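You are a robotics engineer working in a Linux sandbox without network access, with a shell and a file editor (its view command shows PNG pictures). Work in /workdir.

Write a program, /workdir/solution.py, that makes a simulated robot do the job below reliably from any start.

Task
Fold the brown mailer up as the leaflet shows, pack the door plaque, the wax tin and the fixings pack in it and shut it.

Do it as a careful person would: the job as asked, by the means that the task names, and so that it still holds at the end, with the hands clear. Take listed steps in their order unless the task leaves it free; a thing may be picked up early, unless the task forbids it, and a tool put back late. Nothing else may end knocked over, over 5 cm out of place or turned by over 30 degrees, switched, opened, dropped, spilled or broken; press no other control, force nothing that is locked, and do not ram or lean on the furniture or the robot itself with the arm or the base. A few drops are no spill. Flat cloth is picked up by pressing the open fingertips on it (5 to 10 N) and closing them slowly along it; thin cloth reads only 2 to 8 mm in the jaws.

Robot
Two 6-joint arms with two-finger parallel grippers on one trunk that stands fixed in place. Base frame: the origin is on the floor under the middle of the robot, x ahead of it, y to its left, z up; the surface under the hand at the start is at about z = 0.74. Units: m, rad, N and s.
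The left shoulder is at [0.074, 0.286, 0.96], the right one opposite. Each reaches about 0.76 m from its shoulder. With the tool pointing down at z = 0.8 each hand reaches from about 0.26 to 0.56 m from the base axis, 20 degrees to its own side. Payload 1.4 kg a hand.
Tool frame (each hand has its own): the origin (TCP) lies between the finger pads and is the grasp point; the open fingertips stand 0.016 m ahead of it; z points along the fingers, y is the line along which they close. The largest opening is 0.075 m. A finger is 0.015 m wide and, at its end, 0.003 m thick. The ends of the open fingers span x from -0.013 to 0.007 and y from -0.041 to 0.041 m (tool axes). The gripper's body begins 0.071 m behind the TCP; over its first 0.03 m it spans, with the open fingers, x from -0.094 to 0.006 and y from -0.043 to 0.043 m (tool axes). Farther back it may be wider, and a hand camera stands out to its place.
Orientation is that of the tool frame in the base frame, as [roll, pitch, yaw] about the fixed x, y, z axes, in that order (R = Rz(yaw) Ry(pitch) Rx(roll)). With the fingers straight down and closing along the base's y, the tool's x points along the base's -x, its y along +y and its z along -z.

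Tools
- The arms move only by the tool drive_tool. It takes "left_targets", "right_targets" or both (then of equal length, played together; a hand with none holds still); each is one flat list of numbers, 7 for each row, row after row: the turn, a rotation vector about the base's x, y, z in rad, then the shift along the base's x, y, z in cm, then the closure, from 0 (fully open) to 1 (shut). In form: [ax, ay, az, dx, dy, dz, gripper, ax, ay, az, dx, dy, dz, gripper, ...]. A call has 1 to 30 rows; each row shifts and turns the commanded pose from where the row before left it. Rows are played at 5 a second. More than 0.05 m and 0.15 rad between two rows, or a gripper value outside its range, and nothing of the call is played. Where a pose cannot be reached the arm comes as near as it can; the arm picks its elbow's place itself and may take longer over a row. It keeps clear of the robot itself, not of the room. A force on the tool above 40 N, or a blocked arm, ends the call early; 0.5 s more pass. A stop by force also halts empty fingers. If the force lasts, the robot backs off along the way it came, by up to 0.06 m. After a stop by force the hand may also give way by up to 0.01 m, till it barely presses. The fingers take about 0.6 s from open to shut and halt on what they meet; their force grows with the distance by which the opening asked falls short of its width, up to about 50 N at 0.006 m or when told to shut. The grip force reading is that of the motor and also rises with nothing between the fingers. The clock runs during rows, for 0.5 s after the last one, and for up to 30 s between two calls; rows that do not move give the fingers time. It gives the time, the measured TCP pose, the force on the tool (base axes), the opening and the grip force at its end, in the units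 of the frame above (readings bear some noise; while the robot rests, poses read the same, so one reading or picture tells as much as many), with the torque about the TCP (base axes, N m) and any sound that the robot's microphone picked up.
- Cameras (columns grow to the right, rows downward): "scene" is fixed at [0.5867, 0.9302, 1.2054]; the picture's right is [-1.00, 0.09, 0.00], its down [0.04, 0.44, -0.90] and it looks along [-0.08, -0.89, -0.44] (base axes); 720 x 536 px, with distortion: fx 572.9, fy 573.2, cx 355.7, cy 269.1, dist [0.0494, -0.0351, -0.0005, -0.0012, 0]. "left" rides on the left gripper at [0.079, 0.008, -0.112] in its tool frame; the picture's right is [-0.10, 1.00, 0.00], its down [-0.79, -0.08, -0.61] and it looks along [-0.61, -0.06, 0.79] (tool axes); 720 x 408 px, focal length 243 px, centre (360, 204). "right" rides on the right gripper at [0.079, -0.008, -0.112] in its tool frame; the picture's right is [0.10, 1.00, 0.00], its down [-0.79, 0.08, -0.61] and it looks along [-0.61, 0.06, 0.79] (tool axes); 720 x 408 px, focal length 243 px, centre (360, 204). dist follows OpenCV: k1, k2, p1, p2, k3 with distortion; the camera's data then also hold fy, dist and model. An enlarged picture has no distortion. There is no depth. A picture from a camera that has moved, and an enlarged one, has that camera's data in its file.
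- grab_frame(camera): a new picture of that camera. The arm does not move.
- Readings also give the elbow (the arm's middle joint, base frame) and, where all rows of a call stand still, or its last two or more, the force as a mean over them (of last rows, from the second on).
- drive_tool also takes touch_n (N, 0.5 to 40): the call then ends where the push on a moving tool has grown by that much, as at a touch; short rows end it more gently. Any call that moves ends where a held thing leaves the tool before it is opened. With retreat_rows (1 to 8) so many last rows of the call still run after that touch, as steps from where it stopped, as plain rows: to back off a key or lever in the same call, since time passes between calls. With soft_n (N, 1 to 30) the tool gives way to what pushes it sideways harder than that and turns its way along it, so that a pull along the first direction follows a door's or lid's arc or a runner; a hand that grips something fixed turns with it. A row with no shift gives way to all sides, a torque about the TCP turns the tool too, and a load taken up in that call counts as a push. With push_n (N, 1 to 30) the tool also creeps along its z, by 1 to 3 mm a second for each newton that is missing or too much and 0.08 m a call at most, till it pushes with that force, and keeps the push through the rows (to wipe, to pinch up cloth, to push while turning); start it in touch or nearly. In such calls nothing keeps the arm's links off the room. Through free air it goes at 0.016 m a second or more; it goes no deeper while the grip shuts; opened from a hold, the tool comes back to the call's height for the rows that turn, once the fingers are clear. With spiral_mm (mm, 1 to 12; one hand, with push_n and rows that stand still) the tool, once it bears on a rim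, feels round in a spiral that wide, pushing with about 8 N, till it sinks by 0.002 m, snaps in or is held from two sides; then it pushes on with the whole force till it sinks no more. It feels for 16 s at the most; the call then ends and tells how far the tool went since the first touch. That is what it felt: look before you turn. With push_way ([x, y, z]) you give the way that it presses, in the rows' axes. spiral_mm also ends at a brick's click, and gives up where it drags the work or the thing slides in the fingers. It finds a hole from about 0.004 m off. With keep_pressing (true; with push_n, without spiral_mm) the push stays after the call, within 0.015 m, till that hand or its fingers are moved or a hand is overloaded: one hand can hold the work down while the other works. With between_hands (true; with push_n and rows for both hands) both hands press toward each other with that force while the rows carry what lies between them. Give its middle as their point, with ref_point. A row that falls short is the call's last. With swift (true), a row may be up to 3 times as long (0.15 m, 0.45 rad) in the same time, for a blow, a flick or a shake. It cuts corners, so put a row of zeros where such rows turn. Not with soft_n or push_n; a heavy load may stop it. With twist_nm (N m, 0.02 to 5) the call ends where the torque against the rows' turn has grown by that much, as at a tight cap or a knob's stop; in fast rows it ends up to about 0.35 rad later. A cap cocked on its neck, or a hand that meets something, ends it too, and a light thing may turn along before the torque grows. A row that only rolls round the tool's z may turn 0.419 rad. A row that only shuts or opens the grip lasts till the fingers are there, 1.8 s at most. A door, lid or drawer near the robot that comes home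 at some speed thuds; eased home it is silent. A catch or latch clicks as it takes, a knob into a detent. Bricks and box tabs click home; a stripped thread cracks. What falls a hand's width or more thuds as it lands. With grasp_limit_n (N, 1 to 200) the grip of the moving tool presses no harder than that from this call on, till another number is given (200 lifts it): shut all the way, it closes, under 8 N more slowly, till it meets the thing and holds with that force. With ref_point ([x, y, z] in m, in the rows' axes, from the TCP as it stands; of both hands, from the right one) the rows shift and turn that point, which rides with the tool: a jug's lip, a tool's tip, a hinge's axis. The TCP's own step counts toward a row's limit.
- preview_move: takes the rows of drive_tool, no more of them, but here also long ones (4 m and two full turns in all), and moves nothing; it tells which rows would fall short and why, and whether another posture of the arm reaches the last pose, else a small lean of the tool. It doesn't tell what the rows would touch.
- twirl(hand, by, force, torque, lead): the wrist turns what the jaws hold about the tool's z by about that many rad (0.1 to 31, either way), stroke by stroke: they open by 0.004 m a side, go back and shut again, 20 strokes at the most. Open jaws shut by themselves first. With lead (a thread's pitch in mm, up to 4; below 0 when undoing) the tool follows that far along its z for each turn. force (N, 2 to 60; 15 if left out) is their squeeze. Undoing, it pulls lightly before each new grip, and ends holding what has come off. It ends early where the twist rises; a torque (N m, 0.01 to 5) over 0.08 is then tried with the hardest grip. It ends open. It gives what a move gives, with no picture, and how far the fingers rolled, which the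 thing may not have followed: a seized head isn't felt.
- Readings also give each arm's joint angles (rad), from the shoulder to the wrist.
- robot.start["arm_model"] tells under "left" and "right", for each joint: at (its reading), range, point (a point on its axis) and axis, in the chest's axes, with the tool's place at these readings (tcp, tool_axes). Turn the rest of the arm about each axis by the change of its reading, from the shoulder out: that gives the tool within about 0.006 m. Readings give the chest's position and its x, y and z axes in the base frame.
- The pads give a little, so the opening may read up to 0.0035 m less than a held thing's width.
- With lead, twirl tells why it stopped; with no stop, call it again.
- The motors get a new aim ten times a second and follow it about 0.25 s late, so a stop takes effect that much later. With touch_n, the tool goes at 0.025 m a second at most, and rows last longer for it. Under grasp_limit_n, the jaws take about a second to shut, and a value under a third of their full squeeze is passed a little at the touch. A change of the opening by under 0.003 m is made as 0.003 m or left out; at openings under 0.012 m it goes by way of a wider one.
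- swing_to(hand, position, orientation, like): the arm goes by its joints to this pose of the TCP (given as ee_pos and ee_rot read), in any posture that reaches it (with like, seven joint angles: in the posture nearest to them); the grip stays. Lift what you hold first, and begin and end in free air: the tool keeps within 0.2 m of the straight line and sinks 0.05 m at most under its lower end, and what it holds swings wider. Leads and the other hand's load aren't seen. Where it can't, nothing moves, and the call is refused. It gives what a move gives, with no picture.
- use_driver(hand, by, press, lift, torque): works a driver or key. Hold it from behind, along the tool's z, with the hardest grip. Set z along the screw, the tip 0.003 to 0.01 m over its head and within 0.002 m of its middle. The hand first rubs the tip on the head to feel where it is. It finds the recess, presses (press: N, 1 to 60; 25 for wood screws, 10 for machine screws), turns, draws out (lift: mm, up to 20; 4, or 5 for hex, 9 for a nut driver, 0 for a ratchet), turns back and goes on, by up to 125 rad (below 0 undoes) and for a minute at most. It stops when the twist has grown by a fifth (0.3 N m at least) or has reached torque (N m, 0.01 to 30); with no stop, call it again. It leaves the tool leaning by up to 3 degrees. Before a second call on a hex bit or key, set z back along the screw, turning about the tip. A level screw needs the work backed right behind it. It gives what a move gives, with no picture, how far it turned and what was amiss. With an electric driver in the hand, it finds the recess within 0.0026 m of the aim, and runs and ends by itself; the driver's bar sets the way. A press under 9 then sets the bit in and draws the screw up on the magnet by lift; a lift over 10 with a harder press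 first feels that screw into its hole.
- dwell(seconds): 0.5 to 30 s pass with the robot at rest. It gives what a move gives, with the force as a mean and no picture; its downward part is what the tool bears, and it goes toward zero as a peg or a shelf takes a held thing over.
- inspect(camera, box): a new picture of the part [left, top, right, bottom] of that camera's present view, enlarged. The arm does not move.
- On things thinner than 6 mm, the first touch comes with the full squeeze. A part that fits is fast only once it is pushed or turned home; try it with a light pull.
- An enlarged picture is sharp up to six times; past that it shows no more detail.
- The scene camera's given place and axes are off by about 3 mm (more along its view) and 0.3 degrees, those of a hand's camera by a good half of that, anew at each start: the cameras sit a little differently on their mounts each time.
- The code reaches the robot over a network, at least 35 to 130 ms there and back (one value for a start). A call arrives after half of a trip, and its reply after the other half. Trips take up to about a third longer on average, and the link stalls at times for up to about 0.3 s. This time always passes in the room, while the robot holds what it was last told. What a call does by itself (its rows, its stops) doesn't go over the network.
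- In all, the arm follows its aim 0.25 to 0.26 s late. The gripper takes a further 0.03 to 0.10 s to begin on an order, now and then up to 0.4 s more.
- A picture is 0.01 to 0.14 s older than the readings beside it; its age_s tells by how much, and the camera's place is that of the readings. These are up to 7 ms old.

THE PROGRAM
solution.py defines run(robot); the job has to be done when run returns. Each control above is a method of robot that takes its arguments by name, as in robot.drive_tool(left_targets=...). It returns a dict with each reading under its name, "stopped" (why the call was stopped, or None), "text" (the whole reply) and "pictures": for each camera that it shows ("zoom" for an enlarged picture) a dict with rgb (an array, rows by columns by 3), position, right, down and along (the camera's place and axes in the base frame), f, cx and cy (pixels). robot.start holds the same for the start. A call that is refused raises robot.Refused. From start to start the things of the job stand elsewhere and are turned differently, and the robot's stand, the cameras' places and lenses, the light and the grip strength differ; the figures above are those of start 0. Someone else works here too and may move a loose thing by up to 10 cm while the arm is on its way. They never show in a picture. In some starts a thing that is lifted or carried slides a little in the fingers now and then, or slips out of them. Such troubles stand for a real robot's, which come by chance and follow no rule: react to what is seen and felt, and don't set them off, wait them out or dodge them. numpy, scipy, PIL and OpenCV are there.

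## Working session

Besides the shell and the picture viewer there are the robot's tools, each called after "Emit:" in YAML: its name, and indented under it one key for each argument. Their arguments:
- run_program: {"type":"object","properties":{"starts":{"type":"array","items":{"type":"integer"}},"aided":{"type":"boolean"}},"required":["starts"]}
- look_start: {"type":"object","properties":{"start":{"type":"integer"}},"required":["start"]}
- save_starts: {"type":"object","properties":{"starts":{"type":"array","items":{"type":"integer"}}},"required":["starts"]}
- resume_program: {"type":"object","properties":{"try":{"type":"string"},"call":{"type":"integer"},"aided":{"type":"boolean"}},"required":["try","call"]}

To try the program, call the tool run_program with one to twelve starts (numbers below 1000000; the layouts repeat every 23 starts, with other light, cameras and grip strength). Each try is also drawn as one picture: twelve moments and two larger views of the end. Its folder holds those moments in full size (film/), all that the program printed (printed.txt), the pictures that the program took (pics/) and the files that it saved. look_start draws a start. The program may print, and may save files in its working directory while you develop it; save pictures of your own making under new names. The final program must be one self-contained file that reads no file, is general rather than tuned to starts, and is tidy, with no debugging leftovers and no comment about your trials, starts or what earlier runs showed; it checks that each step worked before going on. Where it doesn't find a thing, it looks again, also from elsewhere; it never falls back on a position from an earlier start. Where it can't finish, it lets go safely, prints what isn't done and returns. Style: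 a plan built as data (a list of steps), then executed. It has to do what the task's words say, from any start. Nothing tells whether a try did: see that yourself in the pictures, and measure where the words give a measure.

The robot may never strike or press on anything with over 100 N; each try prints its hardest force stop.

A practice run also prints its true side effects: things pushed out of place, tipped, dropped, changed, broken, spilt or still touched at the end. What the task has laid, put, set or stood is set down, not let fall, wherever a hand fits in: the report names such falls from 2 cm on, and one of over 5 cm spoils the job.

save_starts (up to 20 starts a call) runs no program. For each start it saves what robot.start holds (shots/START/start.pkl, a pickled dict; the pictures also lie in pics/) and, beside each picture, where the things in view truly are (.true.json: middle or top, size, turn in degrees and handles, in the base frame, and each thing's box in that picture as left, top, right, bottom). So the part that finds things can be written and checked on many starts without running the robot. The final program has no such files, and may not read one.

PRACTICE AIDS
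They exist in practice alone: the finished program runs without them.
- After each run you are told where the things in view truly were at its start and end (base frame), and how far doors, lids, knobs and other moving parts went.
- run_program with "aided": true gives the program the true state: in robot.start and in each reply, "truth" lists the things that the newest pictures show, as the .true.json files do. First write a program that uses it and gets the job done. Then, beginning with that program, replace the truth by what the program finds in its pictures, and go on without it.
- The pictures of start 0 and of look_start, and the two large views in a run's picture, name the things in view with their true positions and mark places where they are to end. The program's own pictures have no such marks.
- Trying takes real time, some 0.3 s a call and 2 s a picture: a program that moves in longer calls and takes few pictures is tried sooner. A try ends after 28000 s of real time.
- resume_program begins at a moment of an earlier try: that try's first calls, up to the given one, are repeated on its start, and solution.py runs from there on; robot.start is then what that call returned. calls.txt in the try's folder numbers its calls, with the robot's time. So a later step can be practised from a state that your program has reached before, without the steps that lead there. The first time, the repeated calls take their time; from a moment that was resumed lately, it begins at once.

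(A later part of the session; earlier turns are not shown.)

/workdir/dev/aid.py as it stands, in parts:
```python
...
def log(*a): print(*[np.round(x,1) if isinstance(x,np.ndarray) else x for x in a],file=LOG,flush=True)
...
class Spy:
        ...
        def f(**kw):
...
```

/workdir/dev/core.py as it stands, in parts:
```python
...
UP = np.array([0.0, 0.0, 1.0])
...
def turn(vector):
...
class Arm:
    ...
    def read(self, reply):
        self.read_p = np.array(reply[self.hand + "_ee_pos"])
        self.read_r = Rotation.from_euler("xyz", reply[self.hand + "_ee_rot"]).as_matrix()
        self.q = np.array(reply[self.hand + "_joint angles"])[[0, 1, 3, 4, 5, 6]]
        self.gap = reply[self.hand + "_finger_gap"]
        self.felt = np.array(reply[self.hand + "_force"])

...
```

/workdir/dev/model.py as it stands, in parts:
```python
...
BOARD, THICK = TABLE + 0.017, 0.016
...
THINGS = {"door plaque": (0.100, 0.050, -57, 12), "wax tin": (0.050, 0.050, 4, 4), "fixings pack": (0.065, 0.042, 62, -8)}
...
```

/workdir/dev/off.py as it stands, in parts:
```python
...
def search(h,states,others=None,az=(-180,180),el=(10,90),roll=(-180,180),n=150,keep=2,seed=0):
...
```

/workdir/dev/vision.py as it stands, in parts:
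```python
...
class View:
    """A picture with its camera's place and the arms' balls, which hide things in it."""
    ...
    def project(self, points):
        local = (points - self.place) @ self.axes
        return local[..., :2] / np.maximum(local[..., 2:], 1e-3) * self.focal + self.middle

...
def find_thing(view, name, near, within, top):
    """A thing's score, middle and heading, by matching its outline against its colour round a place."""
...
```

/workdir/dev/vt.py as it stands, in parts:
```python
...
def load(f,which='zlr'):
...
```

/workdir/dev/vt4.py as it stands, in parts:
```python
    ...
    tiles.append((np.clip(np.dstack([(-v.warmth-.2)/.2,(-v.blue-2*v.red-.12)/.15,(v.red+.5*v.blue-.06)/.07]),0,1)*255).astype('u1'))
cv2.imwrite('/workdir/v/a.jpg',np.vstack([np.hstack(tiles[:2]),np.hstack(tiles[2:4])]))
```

```bash
cd /workdir && cp -r dev bak/dev_083 && cp solution.py bak/solution_083.py && cat runs/083_start23/log.txt | cut -c1-200
```

```text
== find the blank 
   see#6 0.79 s224/272  err [-7,-2] -0.3 
SAVED 6
== measure the left arm 
   see#10 0.77 s236/285 l74/108  err [-8,-1] -0.4 
   see#14 0.78 s204/247 l50/66  err [-5,-1] -0.2 
   see#18 0.78 s229/280 l88/114  err [-6,-1] -0.1 
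   see#23 0.78 s207/252 l67/90  err [-5,0] -0.1 
   see#27 0.78 s233/285 l68/89  err [-5,-1] -0.2 
   see#31 0.79 s234/285 l64/82  err [-5,0] -0.1 
   see#35 0.79 s234/285 l56/73  err [-5,0] -0.1 
#37 t58 free L[-286,237,227] e[0,-2,-2] F[1,0,-1] |  | 434,152,-29.0  
SAVED 37
cal [2,1,-1,-26,16,16,-9,1,0,-6,-10,-2,2,0,-2,-1,-1,0,0,0,0,0,0,0,0,0,0,0,0,0,0,0,0,0,0,0,0,1,1,0,-2,1]
== lay the blank out 
#41 t64 hold L[-113,238,0] e[-1,-3,-3] F[-1,1,8] |  | 434,152,-29.0  
#42 t66 dragged L[-115,239,0] e[1,1,-1] F[1,1,8] |  | 424,146,-25.0  
   see#45 0.79 s184/222 l51/64  err [-3,0] -0.5 
#50 t77 hold L[-19,22,1] e[-2,0,-2] F[-1,1,13] |  | 424,146,-25.4  
#51 t79 dragged L[-27,36,0] e[4,-3,-1] F[2,0,11] |  | 408,183,-26.3  
   see#54 0.79 s211/256 l49/62  err [-4,0] -0.2 
SAVED 54
== measure the right arm 
   see#61 0.76 s223/275 l39/54 r100/139  err [-4,0] -0.5 
   see#66 0.75 s225/275 l39/54 r58/89  err [-5,0] -0.6 
   see#71 0.76 s224/275 l39/54 r101/141  err [-4,0] -0.6 
   see#75 0.78 s225/275 l38/53  err [-5,0] -0.6 
   see#80 0.78 s227/277 l38/53 r69/90  err [-5,0] -0.2 
   see#85 0.76 s223/275 l39/53 r94/128  err [-5,0] -0.3 
#87 t126 free R[106,-420,228] e[0,-1,-1] F[0,0,-1] |  | 408,183,-26.0  
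SAVED 87
cal [3,2,3,-29,15,16,-9,1,0,-5,-12,-2,3,0,-2,-1,-1,0,-1,2,-4,44,20,-32,3,3,-1,-1,-5,-1,-1,-1,0,3,0,0,0,1,1,0,-2,1]
== bend the lid off the table 
#91 t136 hold R[-48,-33,-6] e[-8,-6,-9] F[-1,-4,19] |  | 408,183,-26.3  
   see#94 0.77 s222/273 l38/53 r32/44  err [-5,0] -0.3 
#101 t148 down L[-61,304,1] e[-3,-3,-2] F[1,0,7] gap74.9/0N |  | 408,183,-26.3  
#102 t151 in L[-58,293,1] e[0,-3,-1] F[1,9,1] gap74.9/0N |  | 408,183,-26.3  
#103 t156 yield L[-56,281,74] e[2,0,-12] F[0,11,1] gap74.9/0N | back=6 lid=11 tuck=5 | 408,183,-26.3  
#105 t163 held L[-57,262,106] e[2,2,-13] F[-2,11,4] gap74.9/1N R[-46,-33,-6] e[-6,-6,-9] F[0,-6,21] | lid=30 tuck=8 | 408,183,-26.3  
   see#110 0.72 s155/208 l70/95 r34/46 lid=10~0.46 err [-5,0] -0.4 
#110 t168 free L[-61,309,81] e[-2,-1,-2] F[2,1,0] gap74.9/0N | lid=10 tuck=1 | 408,183,-26.3  MISS 19
SAVED 110
== raise the back wall 
#115 t186 up L[-80,-20,218] e[-3,-3,0] F[1,3,-1] | back=94 lid=26 tuck=1 | 409,183,-27.5  
   see#121 0.67 s115/159 l35/57 r40/58 back=45~0.49 err [-5,0] -0.0 
#121 t196 free L[-111,233,181] e[-1,0,-3] F[0,-1,0] | back=45 lid=12 tuck=1 | 409,182,-27.4  
SAVED 121
== fold the back wall up 
#125 t202 hold R[29,-57,-7] e[-6,-6,-10] F[-2,-4,18] | back=45 lid=12 tuck=1 | 409,182,-27.0  
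#128 t207 behind L[-8,116,32] e[-4,-1,-4] F[2,2,-1] | back=49 lid=12 tuck=1 | 409,182,-27.0  MISS 23
#134 t225 held L[-11,5,38] e[-7,-5,3] F[-3,1,12] R[29,-57,-9] e[-6,-7,-11] F[-2,-4,20] | back=148 lid=-11 tuck=-2 RBE=-32 LBE=-32 | 409,182,-27.2  MISS 5
   see#140 0.76 s125/161 l28/36 r55/68 back=87~0.86 lid=1~0.50 LBE=-15~0.71 RBE=-20~0.22 err [-4,0] -0.6 
   see#145 0.73 s202/258 l58/93 r55/69 back=87~0.80 lid=-0~0.43 LBE=-16~0.64 RBE=-15~0.77 err [-5,-1] -0.6 
#145 t244 free L[-224,130,239] e[-2,-2,0] F[0,1,1] | back=87 RBE=-15 | 408,181,-27.0  MISS 5
SAVED 145
== crease the front wall 
#152 t253 hold R[31,-92,-4] e[-5,-4,-7] F[-2,-1,13] | back=86 RBE=-15 | 408,181,-27.3  
#155 t262 grasp L[-8,78,245] e[-1,0,-2] F[1,2,1] gap2.3/21N R[30,-92,-4] e[-5,-3,-6] F[-2,-3,16] | back=87 RBE=-15 | 408,181,-27.0  
#157 t271 reared L[-10,-94,285] e[0,-3,-1] F[-1,2,-3] gap2.3/21N R[31,-78,-3] e[-4,-3,-6] F[-1,-4,15] | front=39 back=87 tuck=-2 RBE=-15 | 402,168,-27.0 tilt39 
   see#163 0.75 s208/264 l49/71 r53/66 front=19~0.83 err [-4,-1] -0.3 
#163 t280 free L[-5,83,299] e[1,0,1] F[-2,-1,-1] gap45.5/0N R[32,-140,38] e[-1,-3,-4] F[1,0,-1] | front=19 back=86 tuck=1 | 407,180,-26.2  
SAVED 163
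== fold the front wall up 
#169 t291 hold L[-47,5,0] e[-3,-1,-2] F[0,0,23] | front=19 back=86 LBE=-15 | 407,180,-26.2  
#172 t301 table R[50,-154,-1] e[-1,0,0] F[-1,-1,4] | front=19 back=86 LBE=-15 | 407,180,-26.2  
#179 t321 held L[-47,5,0] e[-3,-1,-2] F[0,-1,23] R[53,-30,45] e[3,3,3] F[1,1,1] | front=133 back=86 RBE=-15 LBE=-15 | 408,180,-26.0  
   see#185 0.75 s206/267 l83/111 r58/77 front=79~0.79 err [-5,-1] -0.3 
#185 t327 free R[48,-141,78] e[-2,-2,-4] F[1,2,-1] | front=78 back=86 tuck=1 LBE=-15 | 408,180,-26.0  
SAVED 185
== turn the mailer 
   see#190 0.73 s207/267 l85/114 r70/104  err [-5,-1] -0.1 
#196 t341 grasp L[-76,-72,54] e[0,3,-1] F[1,0,0] gap2.6/50N | front=85 back=85 tuck=1 LBE=-15 | 410,184,-25.0  
#197 t346 there L[-72,-75,55] e[0,3,0] F[0,-1,0] gap2.6/50N | front=85 back=84 LBE=-15 | 396,312,-86.0 tilt1 
   see#201 0.71 s177/233 l97/133 r65/105  err [-4,-1] -0.6 
#202 t351 free L[-71,-27,133] e[0,1,0] F[1,-1,0] gap37.7/0N | front=78 back=84 tuck=1 LBE=-15 | 393,310,-87.0  
SAVED 202
== fold the left back ear in 
#206 t361 hold R[74,-16,-7] e[4,-7,-10] F[4,-2,19] | front=78 back=84 RBE=-15 | 393,310,-87.0  
#214 t385 top L[-68,30,18] e[5,0,-1] F[-1,1,-1] | front=78 back=79 RBE=-15 LBE=140 | 394,310,-87.6  
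   see#218 0.73 s97/137 l75/98 r69/87 LBE=82~0.67 err [-5,0] 0.1 
#218 t388 free L[-142,16,46] e[0,1,-2] F[0,0,-1] | front=78 RBE=-15 LBE=82 | 394,310,-87.6  
SAVED 218
== fold the left front ear in 
#224 t415 top L[-75,-39,20] e[6,-5,0] F[-1,2,-1] | front=74 back=79 RBE=-15 LFE=140 LBE=82 | 394,310,-87.6  
   see#228 0.70 s95/146 l113/151 r79/104 LFE=82~0.68 err [-5,-1] 0.1 
#228 t418 free L[-151,-39,42] e[-2,3,0] F[1,-1,2] | front=74 back=79 RBE=-15 LFE=82 LBE=82 | 394,310,-87.6  
SAVED 228
== fold the right back ear in 
#234 t432 hold L[-40,-19,3] e[-1,-4,0] F[-1,0,19] | front=74 back=79 RBE=-15 LFE=82 LBE=82 | 394,310,-87.6  
#244 t460 top R[68,38,27] e[-3,6,8] F[3,-2,0] | front=74 back=73 RBE=147 LFE=82 LBE=82 | 394,310,-87.3  
   see#248 0.73 s162/226 l63/82 r92/116 RBE=86~0.72 err [-5,0] -0.2 
#248 t463 free R[152,20,37] e[1,-1,-5] F[-1,0,-1] | front=74 back=72 RBE=86 LFE=82 LBE=82 | 394,310,-87.3  
SAVED 248
== fold the right front ear in 
#254 t487 top R[65,-49,23] e[-6,-8,4] F[3,-1,1] | front=72 back=72 RFE=146 RBE=86 LFE=82 LBE=82 | 394,310,-87.3  
   see#258 0.71 s159/221 l64/83 r67/92 RFE=83~0.70 err [-4,0] -0.1 
#258 t490 free R[151,-32,38] e[0,-1,-5] F[-2,2,-2] | front=70 back=72 RFE=84 RBE=86 LFE=82 LBE=82 | 394,310,-87.3  
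SAVED 258
== make room on the right 
   see#264 0.70 s176/240 l95/130 r67/106  err [-5,-1] -0.6 
#270 t512 grasp L[-45,-77,56] e[-2,11,2] F[0,1,1] gap2.6/50N | front=83 back=72 RFE=84 RBE=86 LFE=82 LBE=82 | 408,312,-87.0 tilt1 
#271 t513 there L[-47,-76,55] e[1,1,0] F[0,0,0] gap2.6/50N | front=86 back=73 RFE=84 RBE=86 LFE=82 LBE=82 | 393,348,-87.0 tilt1 
   see#274 0.71 s175/233 l95/124 r61/97  err [-4,0] -0.1 
#274 t513 free L[-47,-76,55] e[1,1,0] F[0,0,0] gap2.6/50N | front=86 back=73 RFE=84 RBE=86 LFE=82 LBE=82 | 393,348,-87.0 tilt1 
SAVED 274
== raise the right side wall 
#278 t522 under R[239,-41,11] e[-1,1,2] F[1,-1,1] L[-44,-70,104] e[0,0,-1] F[0,0,-2] gap2.6/49N | front=64 back=73 RFE=84 RBE=86 LFE=82 LBE=82 | 398,350,-86.6 tilt22 
#281 t534 up R[109,-37,134] e[-3,-2,4] F[3,-2,-1] L[-46,-75,53] e[0,-2,-1] F[0,1,7] gap2.6/50N | front=86 back=73 RFE=89 RBE=88 RO=85 RT=7 RI=6 LFE=82 LBE=82 | 392,348,-86.6  
   see#285 0.71 s178/240 l97/131 r96/140 RO=46~0.63 err [-4,-1] -0.2 
#285 t537 free R[248,-38,77] e[1,-1,-7] F[-2,1,-1] | front=86 back=73 RFE=86 RBE=86 RO=45 LFE=82 LBE=82 | 392,348,-86.6  
SAVED 285
== bring the mailer to the middle 
#288 t548 there L[-45,-76,54] e[-2,1,-1] F[-1,-1,0] gap2.6/50N | front=86 back=72 lid=-1 RFE=86 RBE=86 RO=43 LFE=82 LBE=82 | 392,148,-89.5  
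   see#292 0.70 s222/300 l111/154 r98/153  err [-5,-1] -0.4 
#293 t555 free L[-42,71,144] e[0,1,0] F[-1,-2,-1] gap37.7/0N | front=79 back=72 lid=-1 tuck=1 RBE=86 LFE=82 LBE=82 | 392,148,-89.0  
SAVED 293
== raise the left side wall 
   see#297 0.70 s180/236 r101/158  err [-5,0] -0.4 
#303 t571 grasp R[46,-76,58] e[-2,6,3] F[2,-2,2] gap2.6/50N | front=84 back=72 lid=-1 RFE=86 RBE=86 RO=43 LFE=82 LBE=82 | 400,150,-90.0 tilt1 
#307 t578 under L[-235,-42,8] e[2,-5,-1] F[-1,1,-2] R[45,-70,101] e[-1,0,-3] F[0,0,0] gap2.6/50N | front=68 RFE=86 RBE=86 RO=43 LFE=82 LBE=82 | 397,149,-88.9 tilt19 
#310 t590 up L[-110,-40,130] e[4,-2,0] F[-1,1,0] R[45,-77,54] e[1,0,-1] F[3,-1,8] gap2.6/50N | front=87 RFE=86 RBE=86 RO=43 LFE=89 LBE=88 LO=85 LT=7 LI=6 | 395,146,-90.0  
   see#314 0.67 s72/105 l106/162 r98/131 LO=45~0.62 err [-5,0] -0.1 
#314 t594 free L[-250,-39,83] e[-1,1,0] F[2,-2,0] | front=87 back=73 RFE=86 RBE=86 RO=43 LFE=84 LO=45 | 395,146,-90.0  
SAVED 314
== draw the back wall upright 
#317 t603 drawn L[-50,62,244] e[0,2,-1] F[0,2,1] | front=87 back=91 lid=4 tuck=1 RFE=86 RBE=88 RO=43 | 395,146,-90.0  
   see#320 0.73 s203/273 r102/137 back=88~0.73 err [-5,-1] -0.2 
#320 t605 free L[-47,165,284] e[2,7,7] F[0,-2,0] | front=87 back=88 lid=2 tuck=1 RFE=86 RBE=86 RO=43 LFE=83 | 395,146,-90.0  
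SAVED 320
== roll the left inner wall down 
#323 t615 upright L[-129,1,110] e[7,-5,-2] F[-1,0,0] gap56.4/0N | front=87 RFE=86 RBE=86 RO=43 LFE=90 LBE=90 LO=90 LT=4 LI=4 | 395,146,-90.0  
#324 t618 82 L[-86,-9,77] e[-1,-9,-7] F[0,-1,2] gap56.4/0N | front=87 lid=2 RFE=86 RBE=86 RO=43 LFE=90 LBE=90 LO=90 LT=80 LI=12 | 395,146,-90.3  
#325 t620 32 L[-95,2,29] e[-2,-2,0] F[1,0,3] gap30.2/2N | front=87 back=86 RFE=86 RBE=86 RO=43 LFE=90 LBE=90 LO=90 LT=99 LI=57 | 395,146,-90.3  
#327 t624 shut L[-101,2,30] e[4,0,2] F[-3,-1,5] gap16.4/38N | front=86 back=86 RFE=86 RBE=86 RO=43 LFE=90 LBE=90 LO=90 LT=76 LI=94 | 396,145,-90.8  
#330 t628 shut L[-106,3,26] e[0,2,-2] F[0,2,-5] gap8.6/50N | front=86 back=86 RFE=86 RBE=86 RO=43 LFE=90 LBE=90 LO=90 LT=69 LI=111 | 397,144,-90.8  
   !#332 heard: click, click
#333 t633 palm L[-106,2,13] e[-1,-1,0] F[1,1,16] gap9.4/5N | front=86 back=88 RFE=86 RBE=86 RO=43 LFE=90 LBE=90 LO=90 LT=81 LI=99 | 396,144,-90.5  
#335 t635 free L[-106,3,19] e[-1,-1,-3] F[0,2,-4] gap8.6/50N | front=89 back=88 RFE=86 RBE=86 RO=43 | 395,145,-90.3 tilt3 
SAVED 335
== roll the right inner wall down 
   see#339 0.63 s96/159 l59/77 r90/146  err [-8,-2] -0.6 
#342 t651 upright R[134,1,115] e[-6,-1,3] F[2,-1,0] gap55.4/0N | RFE=90 RBE=90 RO=89 RT=3 RI=3 | 395,145,-90.3 tilt3 
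#343 t654 82 R[88,-4,78] e[-4,-3,-6] F[2,0,2] gap55.6/0N | RFE=90 RBE=90 RO=90 RT=82 RI=12 | 392,148,-90.0 tilt2 
#344 t656 32 R[97,7,33] e[-5,2,4] F[-2,1,2] gap32.0/0N | back=88 RFE=90 RBE=90 RO=89 RT=98 RI=56 | 391,150,-89.7 tilt2 
#346 t660 shut R[103,6,34] e[-11,3,6] F[0,0,2] gap17.4/38N | RFE=90 RBE=90 RO=89 RT=81 RI=88 | 392,152,-89.2 tilt1 
#349 t664 shut R[108,7,33] e[-5,4,5] F[-3,2,1] gap8.6/50N | RFE=90 RBE=90 RO=90 RT=70 RI=110 | 392,151,-89.7 tilt2 
   !#351 heard: click, click
#352 t669 palm R[108,2,10] e[-5,-3,-3] F[0,0,15] gap9.4/5N | front=88 RFE=90 RBE=90 RO=90 RT=82 RI=98 | 390,151,-89.5 tilt1 
#354 t671 free R[107,6,18] e[-3,-1,-4] F[0,1,-1] gap8.6/50N | front=88 | 389,148,-90.0 tilt1 
SAVED 354
== pack the door plaque 
   see#362 0.70 s118/150 r71/111  err [-6,1] -0.0 
   thing#365 door plaque 0.61 [388,-332,765] err [-5,-2,0] 0
   thing#365 wax tin 0.96 [367,-253,765] err [-7,-1,0] -13
   thing#365 fixings pack 0.77 [348,-175,765] err [-8,-1,0] 1
grasp door plaque right 16 28 6.0 [-0.2  0.3  2.4 -0.   1.2 -0.4]
   thing#372 door plaque 0.74 [376,-334,765] err [-17,-4,0] 0
#373 t705 board R[477,-13,23] e[-1,-2,2] F[-1,-2,9] gap71.8/0N |  | 387,144,-90.0  
#375 t709 grasp R[478,-13,25] e[-1,-2,0] F[0,1,-1] gap50.2/11N |  | 387,144,-90.0  
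   !#376 stopped in row 5 (right hand): the held thing left the tool; the commanded pose is now the measured one
TROUBLE stopped in row 5 (right hand): the held thing left the tool; the commanded pose is now the measured one
   see#384 0.70 s118/150 r70/111  err [-6,1] -0.0 
== pack the door plaque 1
   see#386 0.71 s117/147 r71/109  err [-5,1] 0.1 
   thing#389 door plaque 0.57 [377,-335,765] err [-17,-6,0] 0
grasp door plaque right 17 28 6.0 [-0.2  0.3  2.4  0.   1.2 -0.4]
   thing#396 door plaque 0.80 [386,-331,765] err [-8,-2,0] 0
#397 t738 board R[476,-2,23] e[1,-2,2] F[0,-2,8] gap72.3/0N |  | 387,144,-90.0  
#399 t741 grasp R[476,-3,24] e[1,-2,0] F[0,0,-1] gap50.2/8N |  | 387,144,-90.0  
#402 t751 over R[-54,-5,107] e[4,-2,-5] F[3,-1,0] gap50.2/15N | front=89 back=89 lid=1 tuck=1 | 387,144,-90.0  
      door plaque  [-56,0,110] 90 tilt 16
overhang 0.27 -36.2
#407 t757 down R[-57,-4,9] e[1,0,4] F[0,1,8] gap50.2/14N | front=89 back=89 lid=1 | 387,144,-90.0  
      door plaque  [-57,6,13] 90 tilt 7
   thing#409 door plaque 0.71 [392,201,751] err [-1,-1,0] -1
#409 t760 free R[-58,-4,95] e[0,-1,-5] F[-3,2,0] gap58.2/0N | front=89 back=89 lid=1 tuck=1 | 387,144,-90.0  
      door plaque  [-58,6,10] 90 tilt 0
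SAVED 409
== pack the wax tin 
   see#413 0.70 s118/149 r72/111  err [-5,0] -0.0 
grasp wax tin right 45 28 2.0 [ 0.   0.3  2.4  0.   1.2 -0.7]
   thing#421 wax tin 0.93 [366,-252,765] err [-8,0,0] -13
#422 t776 board R[397,-23,20] e[1,-2,1] F[0,-3,10] gap72.0/0N |  | 387,144,-90.0  
#424 t780 grasp R[397,-22,21] e[1,-2,0] F[0,1,0] gap48.9/13N |  | 387,144,-90.0  
#428 t791 over R[6,-2,111] e[2,1,-1] F[3,-1,-1] gap48.9/12N | front=89 back=89 lid=1 tuck=1 | 387,144,-90.0  
      door plaque  [-58,6,10] 90 tilt 0
      wax tin  [7,5,115] 59 tilt 12
overhang 0.23 -28.9
#432 t796 down R[7,-4,4] e[3,-1,-1] F[1,-1,5] gap48.9/13N | front=89 back=89 | 387,144,-90.0  
      door plaque  [-58,6,10] 90 tilt 0
      wax tin  [6,5,11] 59 tilt 2
   thing#434 wax tin 0.89 [389,137,751] err [-3,0,0] 31
#434 t799 free R[4,-4,97] e[0,-1,-3] F[-2,2,1] gap57.7/0N | front=89 back=89 lid=1 | 387,144,-90.0  
      door plaque  [-58,6,10] 90 tilt 0
      wax tin  [7,5,10] 59 tilt 0
SAVED 434
== pack the fixings pack 
   see#438 0.70 s115/145 r71/113  err [-5,-1] -0.3 
grasp fixings pack right 9 20 -4.0 [0.5 0.3 2.3 0.1 1.7 0.3]
   thing#446 fixings pack 0.82 [345,-176,765] err [-11,-2,0] 0
#447 t814 board R[321,-44,20] e[1,-2,1] F[2,-1,5] gap64.5/0N | front=89 | 387,144,-90.0  
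#449 t818 grasp R[321,-44,21] e[1,-2,0] F[0,0,0] gap41.3/11N | front=89 | 387,144,-90.0  
#452 t824 over R[64,-4,112] e[1,-1,0] F[3,-1,0] gap41.3/12N | front=89 back=89 lid=1 tuck=1 | 387,144,-90.0  
      door plaque  [-58,6,10] 90 tilt 0
      wax tin  [7,5,10] 59 tilt 0
      fixings pack  [63,7,117] 91 tilt 10
overhang 0.29 -24.9
#458 t831 down R[65,-6,9] e[3,-3,4] F[2,-1,5] gap41.3/11N | front=89 back=89 lid=1 | 387,143,-90.0  
      door plaque  [-58,6,10] 90 tilt 0
      wax tin  [6,5,10] 59 tilt 0
      fixings pack  [64,6,15] 91 tilt 7
   thing#460 fixings pack 0.83 [388,76,751] err [-5,-2,0] 0
#460 t833 free R[59,-4,97] e[0,-1,-3] F[-2,0,0] gap50.2/0N | front=89 back=89 lid=1 tuck=1 | 386,140,-89.0  
      door plaque  [-59,6,10] 90 tilt 0
      wax tin  [4,5,10] 59 tilt 0
      fixings pack  [62,6,10] 92 tilt 0
SAVED 460
== set the box straight 
   see#462 0.75 s109/140 r127/166  err [-4,0] -0.0 
#468 t844 grasp R[47,-74,54] e[1,-2,-1] F[1,0,2] gap2.6/49N | front=89 back=89 | 387,140,-89.0  
#469 t845 there R[47,-73,55] e[2,-2,0] F[4,-2,-1] gap2.6/51N | front=89 back=89 | 388,145,-88.0  
   see#471 0.69 s113/144 r60/96  err [-5,0] -0.4 
#471 t845 free R[47,-73,55] e[2,-2,0] F[4,-2,-1] gap2.6/51N | front=89 back=89 | 388,145,-88.0  
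      door plaque  [-59,7,10] 90 tilt 0
      wax tin  [4,5,10] 59 tilt 0
      fixings pack  [62,5,11] 91 tilt 0
SAVED 471
== fold the left wing 
   see#473 0.69 s111/143 r60/95  err [-5,0] -0.3 
#476 t852 behind L[-146,114,129] e[0,-1,-1] F[1,-1,0] gap61.9/0N | front=89 back=89 | 388,145,-88.0  
#477 t858 135 L[-61,61,142] e[1,4,-1] F[-2,2,0] gap61.9/0N | front=90 lid=-3 tuck=1 LW=140 | 384,143,-88.0  
#479 t866 held L[-47,53,141] e[-1,-2,-2] F[-1,1,0] gap29.4/0N | front=90 lid=-2 tuck=1 LW=154 | 385,143,-88.0  
   see#483 0.71 s80/110 l95/122 r68/102 LW=89~0.76 err [-4,0] -0.4 
#483 t869 free L[-123,58,137] e[1,0,0] F[1,-2,0] gap46.5/0N | front=90 LW=90 | 385,143,-87.6  
SAVED 483
== fold the right wing 
   see#489 0.71 s107/143 l100/129 r77/118  err [-5,0] -0.0 
#496 t892 grasp L[-55,-73,53] e[-1,-2,-1] F[-1,-1,4] gap2.6/50N | front=90 back=89 lid=-2 LW=90 | 385,143,-88.0  
   see#499 0.72 s77/100 l67/84 r72/107  err [-6,1] 0.2 
#502 t901 behind R[146,117,129] e[0,1,1] F[0,-3,0] gap62.1/0N | front=90 back=89 LW=90 | 385,143,-88.0  
#503 t907 135 R[66,63,141] e[5,8,-2] F[3,-3,0] gap62.1/1N | front=90 lid=-6 tuck=1 RW=134 | 385,144,-87.0  
#505 t915 held R[49,54,141] e[3,1,-2] F[3,-2,0] gap27.3/0N | front=90 lid=-2 tuck=1 RW=154 | 386,144,-87.0  
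   see#509 0.72 s87/116 l67/89 r60/85 RW=89~0.61 err [-5,0] -0.2 
#509 t918 free R[122,53,131] e[0,0,-6] F[0,2,0] gap47.3/0N | front=90 RW=91 | 386,144,-87.3  
SAVED 509
== fold the tuck 
#514 t926 grasp R[74,71,236] e[-1,2,3] F[2,-2,0] gap2.3/42N | front=90 back=89 lid=-4 tuck=3 RW=91 LW=90 | 386,144,-87.0  
#516 t937 held R[73,31,197] e[-1,-4,0] F[1,-2,0] gap2.3/41N | front=90 tuck=102 RW=91 LW=90 | 390,144,-87.0  
   see#520 0.72 s87/121 l71/92 r77/106 tuck=59~0.72 err [-5,-1] -0.2 
#520 t941 free R[125,38,214] e[0,0,-6] F[-1,2,-1] gap26.3/0N | front=90 back=89 tuck=59 RW=91 LW=90 | 390,144,-87.0  
SAVED 520
== turn the box 
#523 t951 there L[-56,-73,53] e[-1,2,-1] F[0,-1,-1] gap2.6/50N | front=90 back=89 lid=-1 LW=90 | 387,140,-96.0  
   see#527 0.68 s104/146 l108/151 r88/137  err [-5,0] -0.5 
#528 t955 free L[-56,-72,107] e[-1,0,-1] F[1,0,0] gap37.7/0N | front=90 back=89 lid=-1 tuck=59 LW=90 | 385,140,-96.0  
SAVED 528
== shut the lid 
   see#536 0.69 s106/150 l116/160 r57/82  err [-5,0] 0.0 
#536 t964 free R[6,73,20] e[4,0,-6] F[2,-1,10] gap59.5/0N | front=90 back=89 lid=-1 LW=90 | 385,140,-96.4  
#541 t975 (np.float64(-0.9516432090536079), np.float64(59.28394383088431)) L[1,61,231] e[0,-3,-1] F[-1,2,2] gap60.6/0N | back=89 tuck=62 RW=91 LW=90 | 385,140,-96.0  
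#542 t977 (18, 78) L[0,11,193] e[0,-2,-5] F[0,2,2] gap60.6/0N | back=91 lid=18 tuck=80 RW=91 LW=90 | 385,140,-96.0  
#543 t979 (28, 96) L[1,-10,164] e[0,-6,-7] F[-1,1,4] gap54.6/0N | back=91 lid=30 tuck=96 RW=91 LW=90 | 385,140,-96.0  
#544 t981 (37, 110) L[0,-26,139] e[-1,-8,-10] F[0,-1,3] gap48.1/1N | front=90 back=91 lid=42 tuck=104 RW=91 LW=90 | 389,140,-96.0  
#545 t982 (45, 120) L[-1,-30,128] e[-1,-7,-7] F[0,-2,4] gap43.7/1N | front=90 back=91 lid=49 tuck=112 RW=91 LW=90 | 389,140,-96.0  
#546 t984 (54, 120) L[-1,-36,114] e[-2,-5,-6] F[0,-3,3] gap43.7/2N | front=90 back=91 lid=57 tuck=113 RW=91 LW=90 | 389,140,-96.0  
#547 t985 (62, 61) L[-1,-39,103] e[-2,-3,-4] F[1,-3,3] gap43.9/2N | front=90 back=91 lid=63 tuck=114 RW=91 LW=90 | 389,140,-96.0  
#548 t986 (70, 59) L[-1,-41,94] e[-2,0,-1] F[-2,-4,6] gap43.9/3N | front=90 back=91 lid=68 tuck=114 RW=91 LW=90 | 389,140,-96.0  
#549 t987 (76, 64) L[-1,-39,91] e[-2,7,4] F[-2,-4,4] gap45.5/4N | front=90 back=91 lid=69 tuck=116 RW=91 LW=90 | 389,140,-96.0  
#550 t988 (80, 76) L[0,-45,86] e[0,6,0] F[-1,-3,3] gap48.6/1N | front=90 back=91 lid=76 tuck=101 RW=91 LW=90 | 389,140,-96.0  
#551 t990 (84, 86) L[0,-52,80] e[1,4,-4] F[-1,-1,2] gap59.0/0N | front=90 back=91 lid=83 tuck=96 RW=91 LW=90 | 388,139,-96.0  
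#552 t991 (90, 86) L[1,-55,69] e[1,-1,-5] F[-1,2,5] gap61.9/0N | front=89 back=91 lid=91 tuck=89 RW=91 LW=90 | 383,141,-95.0  
#553 t992 (90, 86) L[1,-56,68] e[1,-2,-6] F[1,1,10] gap61.9/1N | front=89 back=91 lid=91 tuck=89 RW=91 LW=90 | 383,141,-95.0  
   see#560 0.74 s124/163 l50/65 r25/32 lid=92~0.81 tuck=89~0.50 err [-6,0] -0.2 
#560 t1007 free L[0,-55,133] e[0,-1,-1] F[0,1,0] gap61.9/0N | front=89 back=91 lid=91 tuck=89 RW=91 LW=90 | 383,141,-95.0  
SAVED 560
== take the hands clear 
SAVED 564
```

View /workdir/runs/083_start23/film.png

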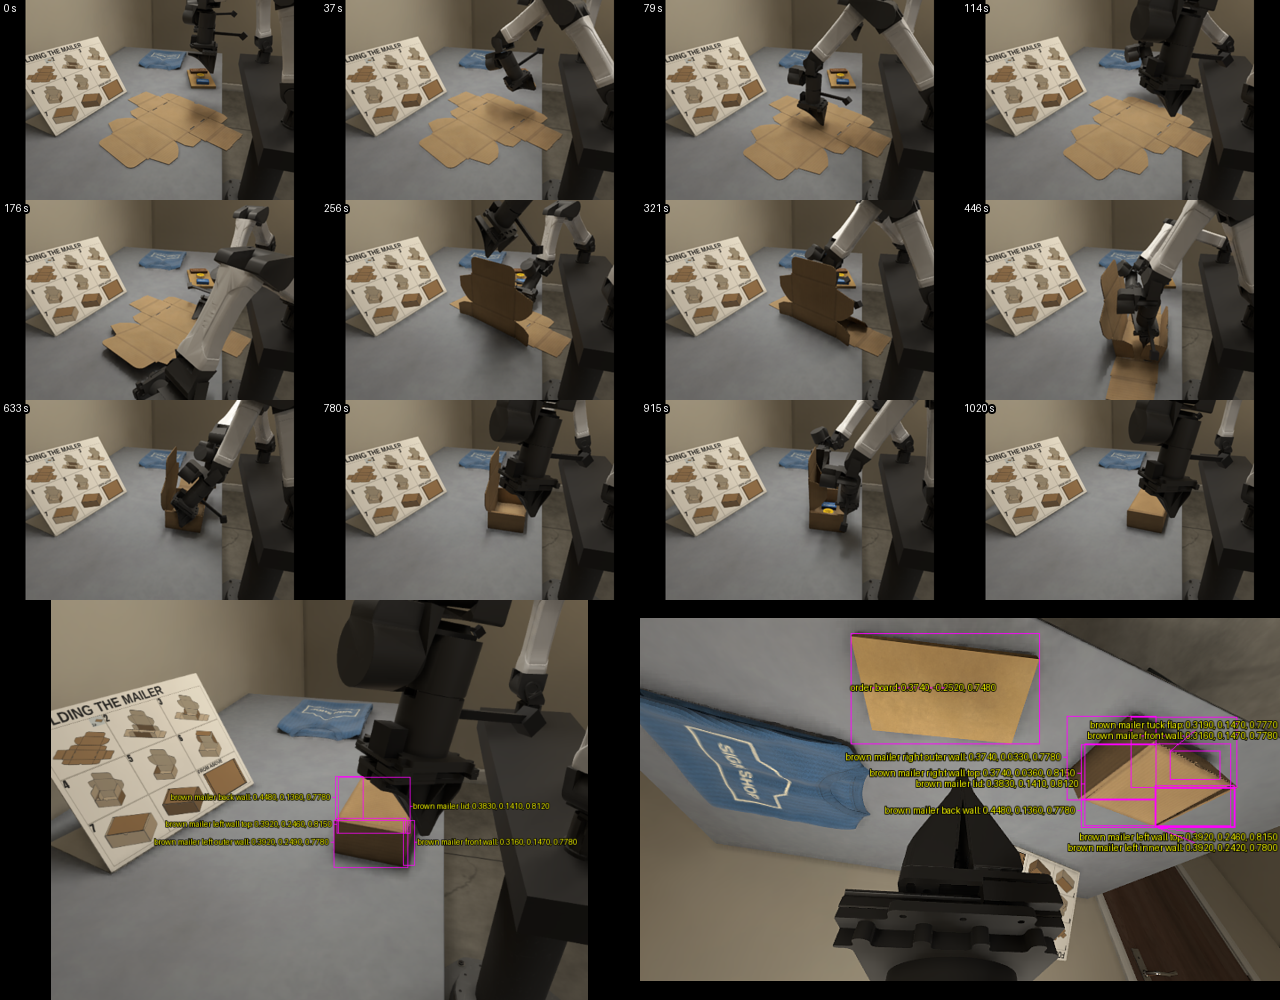

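```bash
cd /workdir && cat > sum.py <<'P'
import sys,glob,re,os
pre=sys.argv[1] if len(sys.argv)>1 else sorted(os.listdir('runs'))[-1][:3]
for d in sorted(glob.glob(f'runs/{pre}_*'),key=lambda d:int(re.search(r'start(\d+)',d).group(1))):
    L=open(d+'/log.txt').read().split('\n'); n=int(re.search(r'start(\d+)',d).group(1)); step=''; out=[]; low=9; saved=0
    for l in L:
        if l.startswith('== '):
            m=re.match(r'== (.*?) (\d*)$',l); step=m.group(1)
            if m.group(2): out.append(f'  retry {m.group(2)} {step} (from {saved})')
        elif l.startswith('SAVED'): saved=l[6:]
        elif l.startswith(('TROUBLE','GAVE')): out.append(f'  {step} (from {saved}): '+l[:130])
        elif l.startswith('   see'):
            s=float(l.split()[1]); low=min(low,s)
            e=re.search(r'err \[(-?\d+),(-?\d+)\] (\S+) ?(.*)',l)
            big=[x for x in e.group(4).split() if abs(int(re.search(r'[+-]\d+',x).group()))>7]
            if s<.5 or big or abs(float(e.group(3)))>3 or max(abs(int(e.group(1))),abs(int(e.group(2))))>14: out.append('  '+step[:22]+':'+l[2:120])
        elif l.startswith('   !') and 'click, click' not in l and 'stopped in row' not in l: out.append('  '+step[:22]+':'+l[2:120])
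    t=[re.search(r' t(\d+) ',l).group(1) for l in L if l.startswith('#')]
    p=open(d+'/printed.txt').read().strip().split('\n')[-1]
    print(f'{n} (L{n%23}) t{t[-1] if t else 0} low{low} {p[:70]}'); print('\n'.join(out[:int(sys.argv[2]) if len(sys.argv)>2 else 12]),end='\n' if out else '')
P
python3 sum.py 083; grep -n -A4 overhang runs/083_start26/log.txt | cut -c1-150 | grep -v '^--' | grep -E 'overhang|thing'; ls runs/083_start23/pics | wc -l; ls runs/083_start23/pics | sed -n 200,290p | grep png | tr '\n' ' '; du -sh runs; df -h . | tail -1
```

```text
23 (L0) t1007 low0.63 The mailer is folded, packed and shut.
  pack the door plaque (from 354): TROUBLE stopped in row 5 (right hand): the held thing left the tool; the commanded pose is now the measured one
  retry 1 pack the door plaque (from 354)
26 (L3) t1056 low0.6 The mailer is folded, packed and shut.
  shut the lid: see#592 0.76 s103/131 l67/84 r22/30 lid=92~0.78 tuck=83~0.77 err [-5,3] 0.2 tuck-5 LW-8
182:overhang 0.23 -23.4
185-   thing#431 door plaque 0.67 [413,196,751] err [9,2,0] 1
198:overhang 0.23 -30.4
202-   thing#456 wax tin 0.98 [392,137,751] err [-2,4,0] 87
219:overhang 0.26 -2.6
306
384_left.png 385_right.png 408_zoom.png 409_right.png 412_right.png 420_right.png 431_zoom.png 432_right.png 433_zoom.png 434_right.png 437_right.png 444_right.png 452_right.png 458_right.png 461_zoom.png 462_right.png 470_right.png 479_right.png 484_right.png 487_zoom.png 488_right.png 496_right.png 504_right.png 511_right.png 512_zoom.png 513_right.png 521_zoom.png 522_right.png 523_zoom.png 524_right.png 533_zoom.png 534_left.png 535_right.png 539_zoom.png 540_left.png 541_right.png 549_zoom.png 550_left.png 551_right.png 560_zoom.png 561_left.png 562_right.png 571_zoom.png 572_left.png 573_right.png 578_zoom.png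 1.1G	runs
/dev/vda        252G  2.6G   79G   4% /
```

```bash
cd /workdir && cat > sheet.py <<'P'
import sys,cv2,numpy as np
n=int(sys.argv[1]);w=int(sys.argv[2]);fs=sys.argv[3:]
I=[cv2.imread(f) for f in fs];h=max(int(i.shape[0]*w/i.shape[1]) for i in I)
def fit(i,f):
    s=w/i.shape[1];i=cv2.resize(i,None,fx=s,fy=s,interpolation=cv2.INTER_AREA);o=np.zeros((h,w,3),'u1');o[:min(h,i.shape[0]),:i.shape[1]]=i[:h,:w];o=(255*(o/255)**.8).astype('u1');cv2.putText(o,f.split('/')[-1][:-4],(3,14),0,.45,(0,0,255),1);return o
I=[fit(i,f) for i,f in zip(I,fs)];I+=[I[0]*0]*(-len(I)%n);cv2.imwrite('/workdir/v/a.jpg',np.vstack([np.hstack(I[i:i+n]) for i in range(0,len(I),n)]))
P
P=runs/083_start23/pics; python3 sheet.py 3 480 $P/{420,444,452,458,479,484,504,511}_right.png 2>&1 | tail -1; ls $P | grep png | sed -n 92,125p | tr '\n' ' '
```

```text
339_zoom.png 340_right.png 356_zoom.png 357_left.png 358_right.png 364_zoom.png 365_right.png 383_zoom.png 384_left.png 385_right.png 408_zoom.png 409_right.png 412_right.png 420_right.png 431_zoom.png 432_right.png 433_zoom.png 434_right.png 437_right.png 444_right.png 452_right.png 458_right.png 461_zoom.png 462_right.png 470_right.png 479_right.png 484_right.png 487_zoom.png 488_right.png 496_right.png 504_right.png 511_right.png 512_zoom.png 513_right.png 
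```

View /workdir/v/a.jpg

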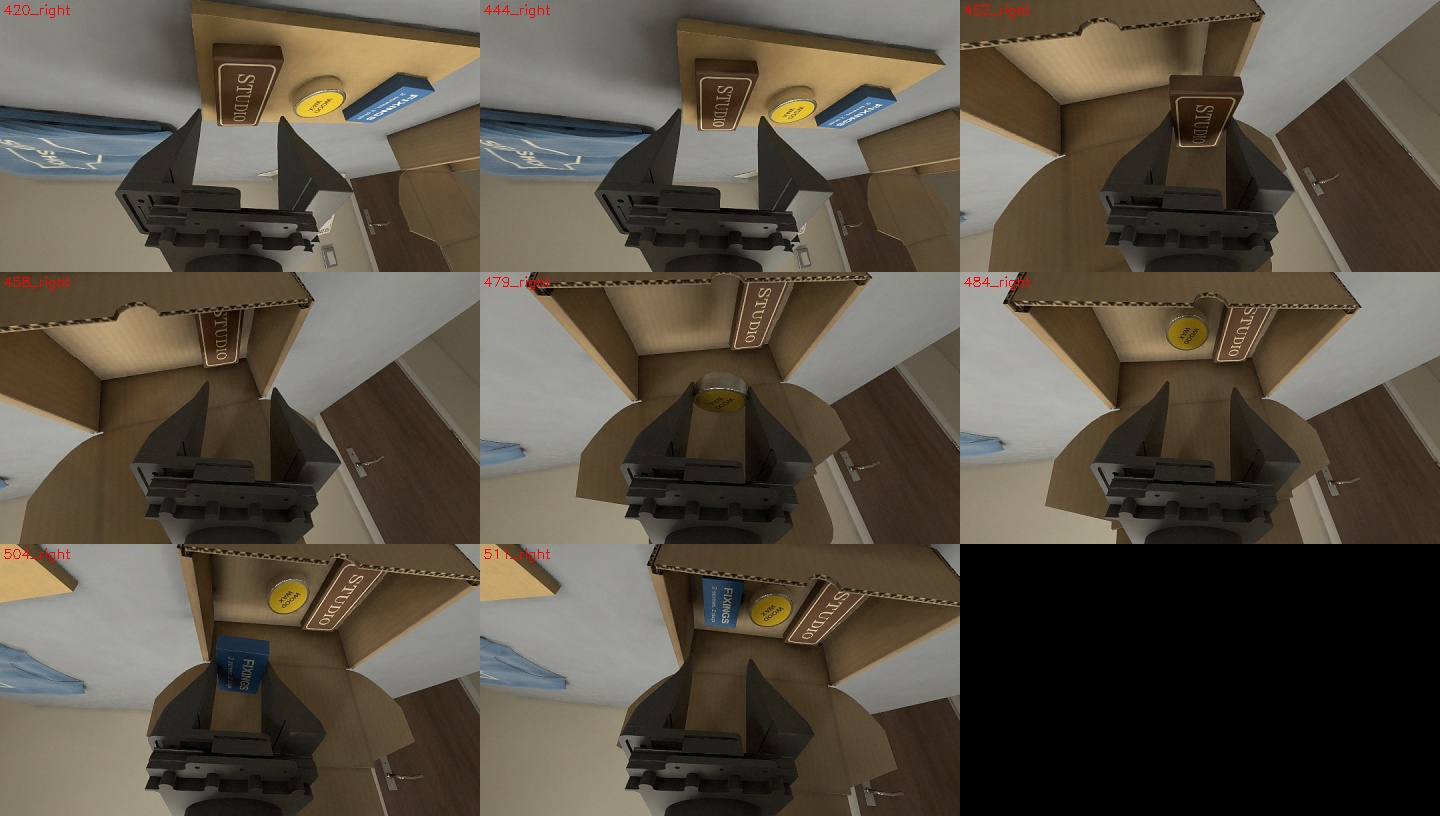

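```bash
cd /workdir && cat dev/vt4.py; cat > dev/lib.py <<'P'
import pickle,glob,sys,re
src=''.join(open(f'/workdir/dev/{n}.py').read() for n in('core','model','vision','job','steps','plan'))
def log(*a): pass
def record(*a): pass
exec(src)
np.set_printoptions(suppress=True,linewidth=200,precision=2)
def mkview(raw,**k):
    p=dict(raw[0]); p['rgb']=cv2.imdecode(p['jpg'],1); v=View(p,*raw[1:]); v.rgb=p['rgb']; v.__dict__.update(k); return v
def outline(v,im,name,c,h,col):
    L,W=THINGS[name][:2]
    P=np.array([[1,1],[1,-1],[-1,-1],[-1,1]])*[L/2,W/2] if L>W else np.c_[np.cos(np.arange(0,6.28,.3)),np.sin(np.arange(0,6.28,.3))]*W/2
    P=np.c_[P,np.zeros(len(P))]@turn(UP*h).T+c+UP*THICK/2
    cv2.polylines(im,[np.round(v.project(P)*16).astype(np.int32)],True,col,1,cv2.LINE_AA,4)
def grid(I,n,path='/workdir/v/a.jpg'):
    I=list(I)+[I[0]*0]*(-len(I)%n);cv2.imwrite(path,np.vstack([np.hstack(I[i:i+n]) for i in range(0,len(I),n)]))
P
cat > dev/t1.py <<'P'
exec(open('/workdir/dev/lib.py').read())
I=[]
for f in sorted(glob.glob('/workdir/runs/083_*/find*.pkl')):
    d=pickle.load(open(f,'rb')); v=mkview(d['raw']); name='door plaque'; t=d['T'][name]
    if d['name']!=name and t['centre'][1]>0: continue
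    s,c,h=find_thing(v,name,np.array(t['centre']),.05,t['centre'][2]+THICK/2)
    if s<.3: continue
    im=v.rgb[:,:,::-1].copy(); outline(v,im,name,c,h,(0,0,255))
    x,y=v.project(c).astype(int); x=np.clip(x,90,630); y=np.clip(y,90,318)
    I.append(cv2.resize(im[y-90:y+90,x-90:x+90],None,fx=1.8,fy=1.8)); print(f[-22:],round(s,2),np.round((c-t['centre'])*1000))
grid(I[:12],4)
P
python3 dev/t1.py
```

```text
exec(open('/workdir/dev/vt.py').read().split("if __name__")[0])
tiles=[]
for f in sorted(glob.glob('/workdir/runs/082_start*/find*'))+['/workdir/runs/082_start30/look0334.pkl','/workdir/runs/082_start36/look0312.pkl']:
    d=pickle.load(open(f,'rb'))
    if 'find' in f:
        a=ARMS['right']; a.error=d['error']; c,r=a.balls(d['q'][None],d['gap']); p=d['pic']; p['rgb']=cv2.imdecode(p['jpg'],1); v=View(p,*d['cam'],c[0],r)
    else: v=load(f,'r')[2][0]
    out=f[18:]
    for n in THINGS:
        t0=time.time(); s,c,a=find_thing(v,n,np.array([.4,-.15]),.35,[BOARD+THICK,TABLE+THICK]); T=d['T'][n]
        out+=f" | {s:.2f}"+(f" {(c-T['centre'])*1000} {(np.degrees(a)-T['yaw']+90)%180-90:.0f}" if s else '')
    print(out,f'{time.time()-t0:.1f}s')
    tiles.append((np.clip(np.dstack([(-v.warmth-.2)/.2,(-v.blue-2*v.red-.12)/.15,(v.red+.5*v.blue-.06)/.07]),0,1)*255).astype('u1'))
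cv2.imwrite('/workdir/v/a.jpg',np.vstack([np.hstack(tiles[:2]),np.hstack(tiles[2:4])]))
3_start23/find0365.pkl 0.58 [-6. -2.  0.]
3_start23/find0372.pkl 0.84 [-7. -2.  0.]
3_start23/find0389.pkl 0.62 [-5. -3.  0.]
3_start23/find0396.pkl 0.78 [-7. -2.  0.]
3_start23/find0409.pkl 0.7 [-1. -1.  0.]
3_start26/find0408.pkl 0.65 [-3.  2.  0.]
3_start26/find0416.pkl 0.74 [-3.  4.  0.]
3_start26/find0431.pkl 0.63 [-15.   3.   0.]
```

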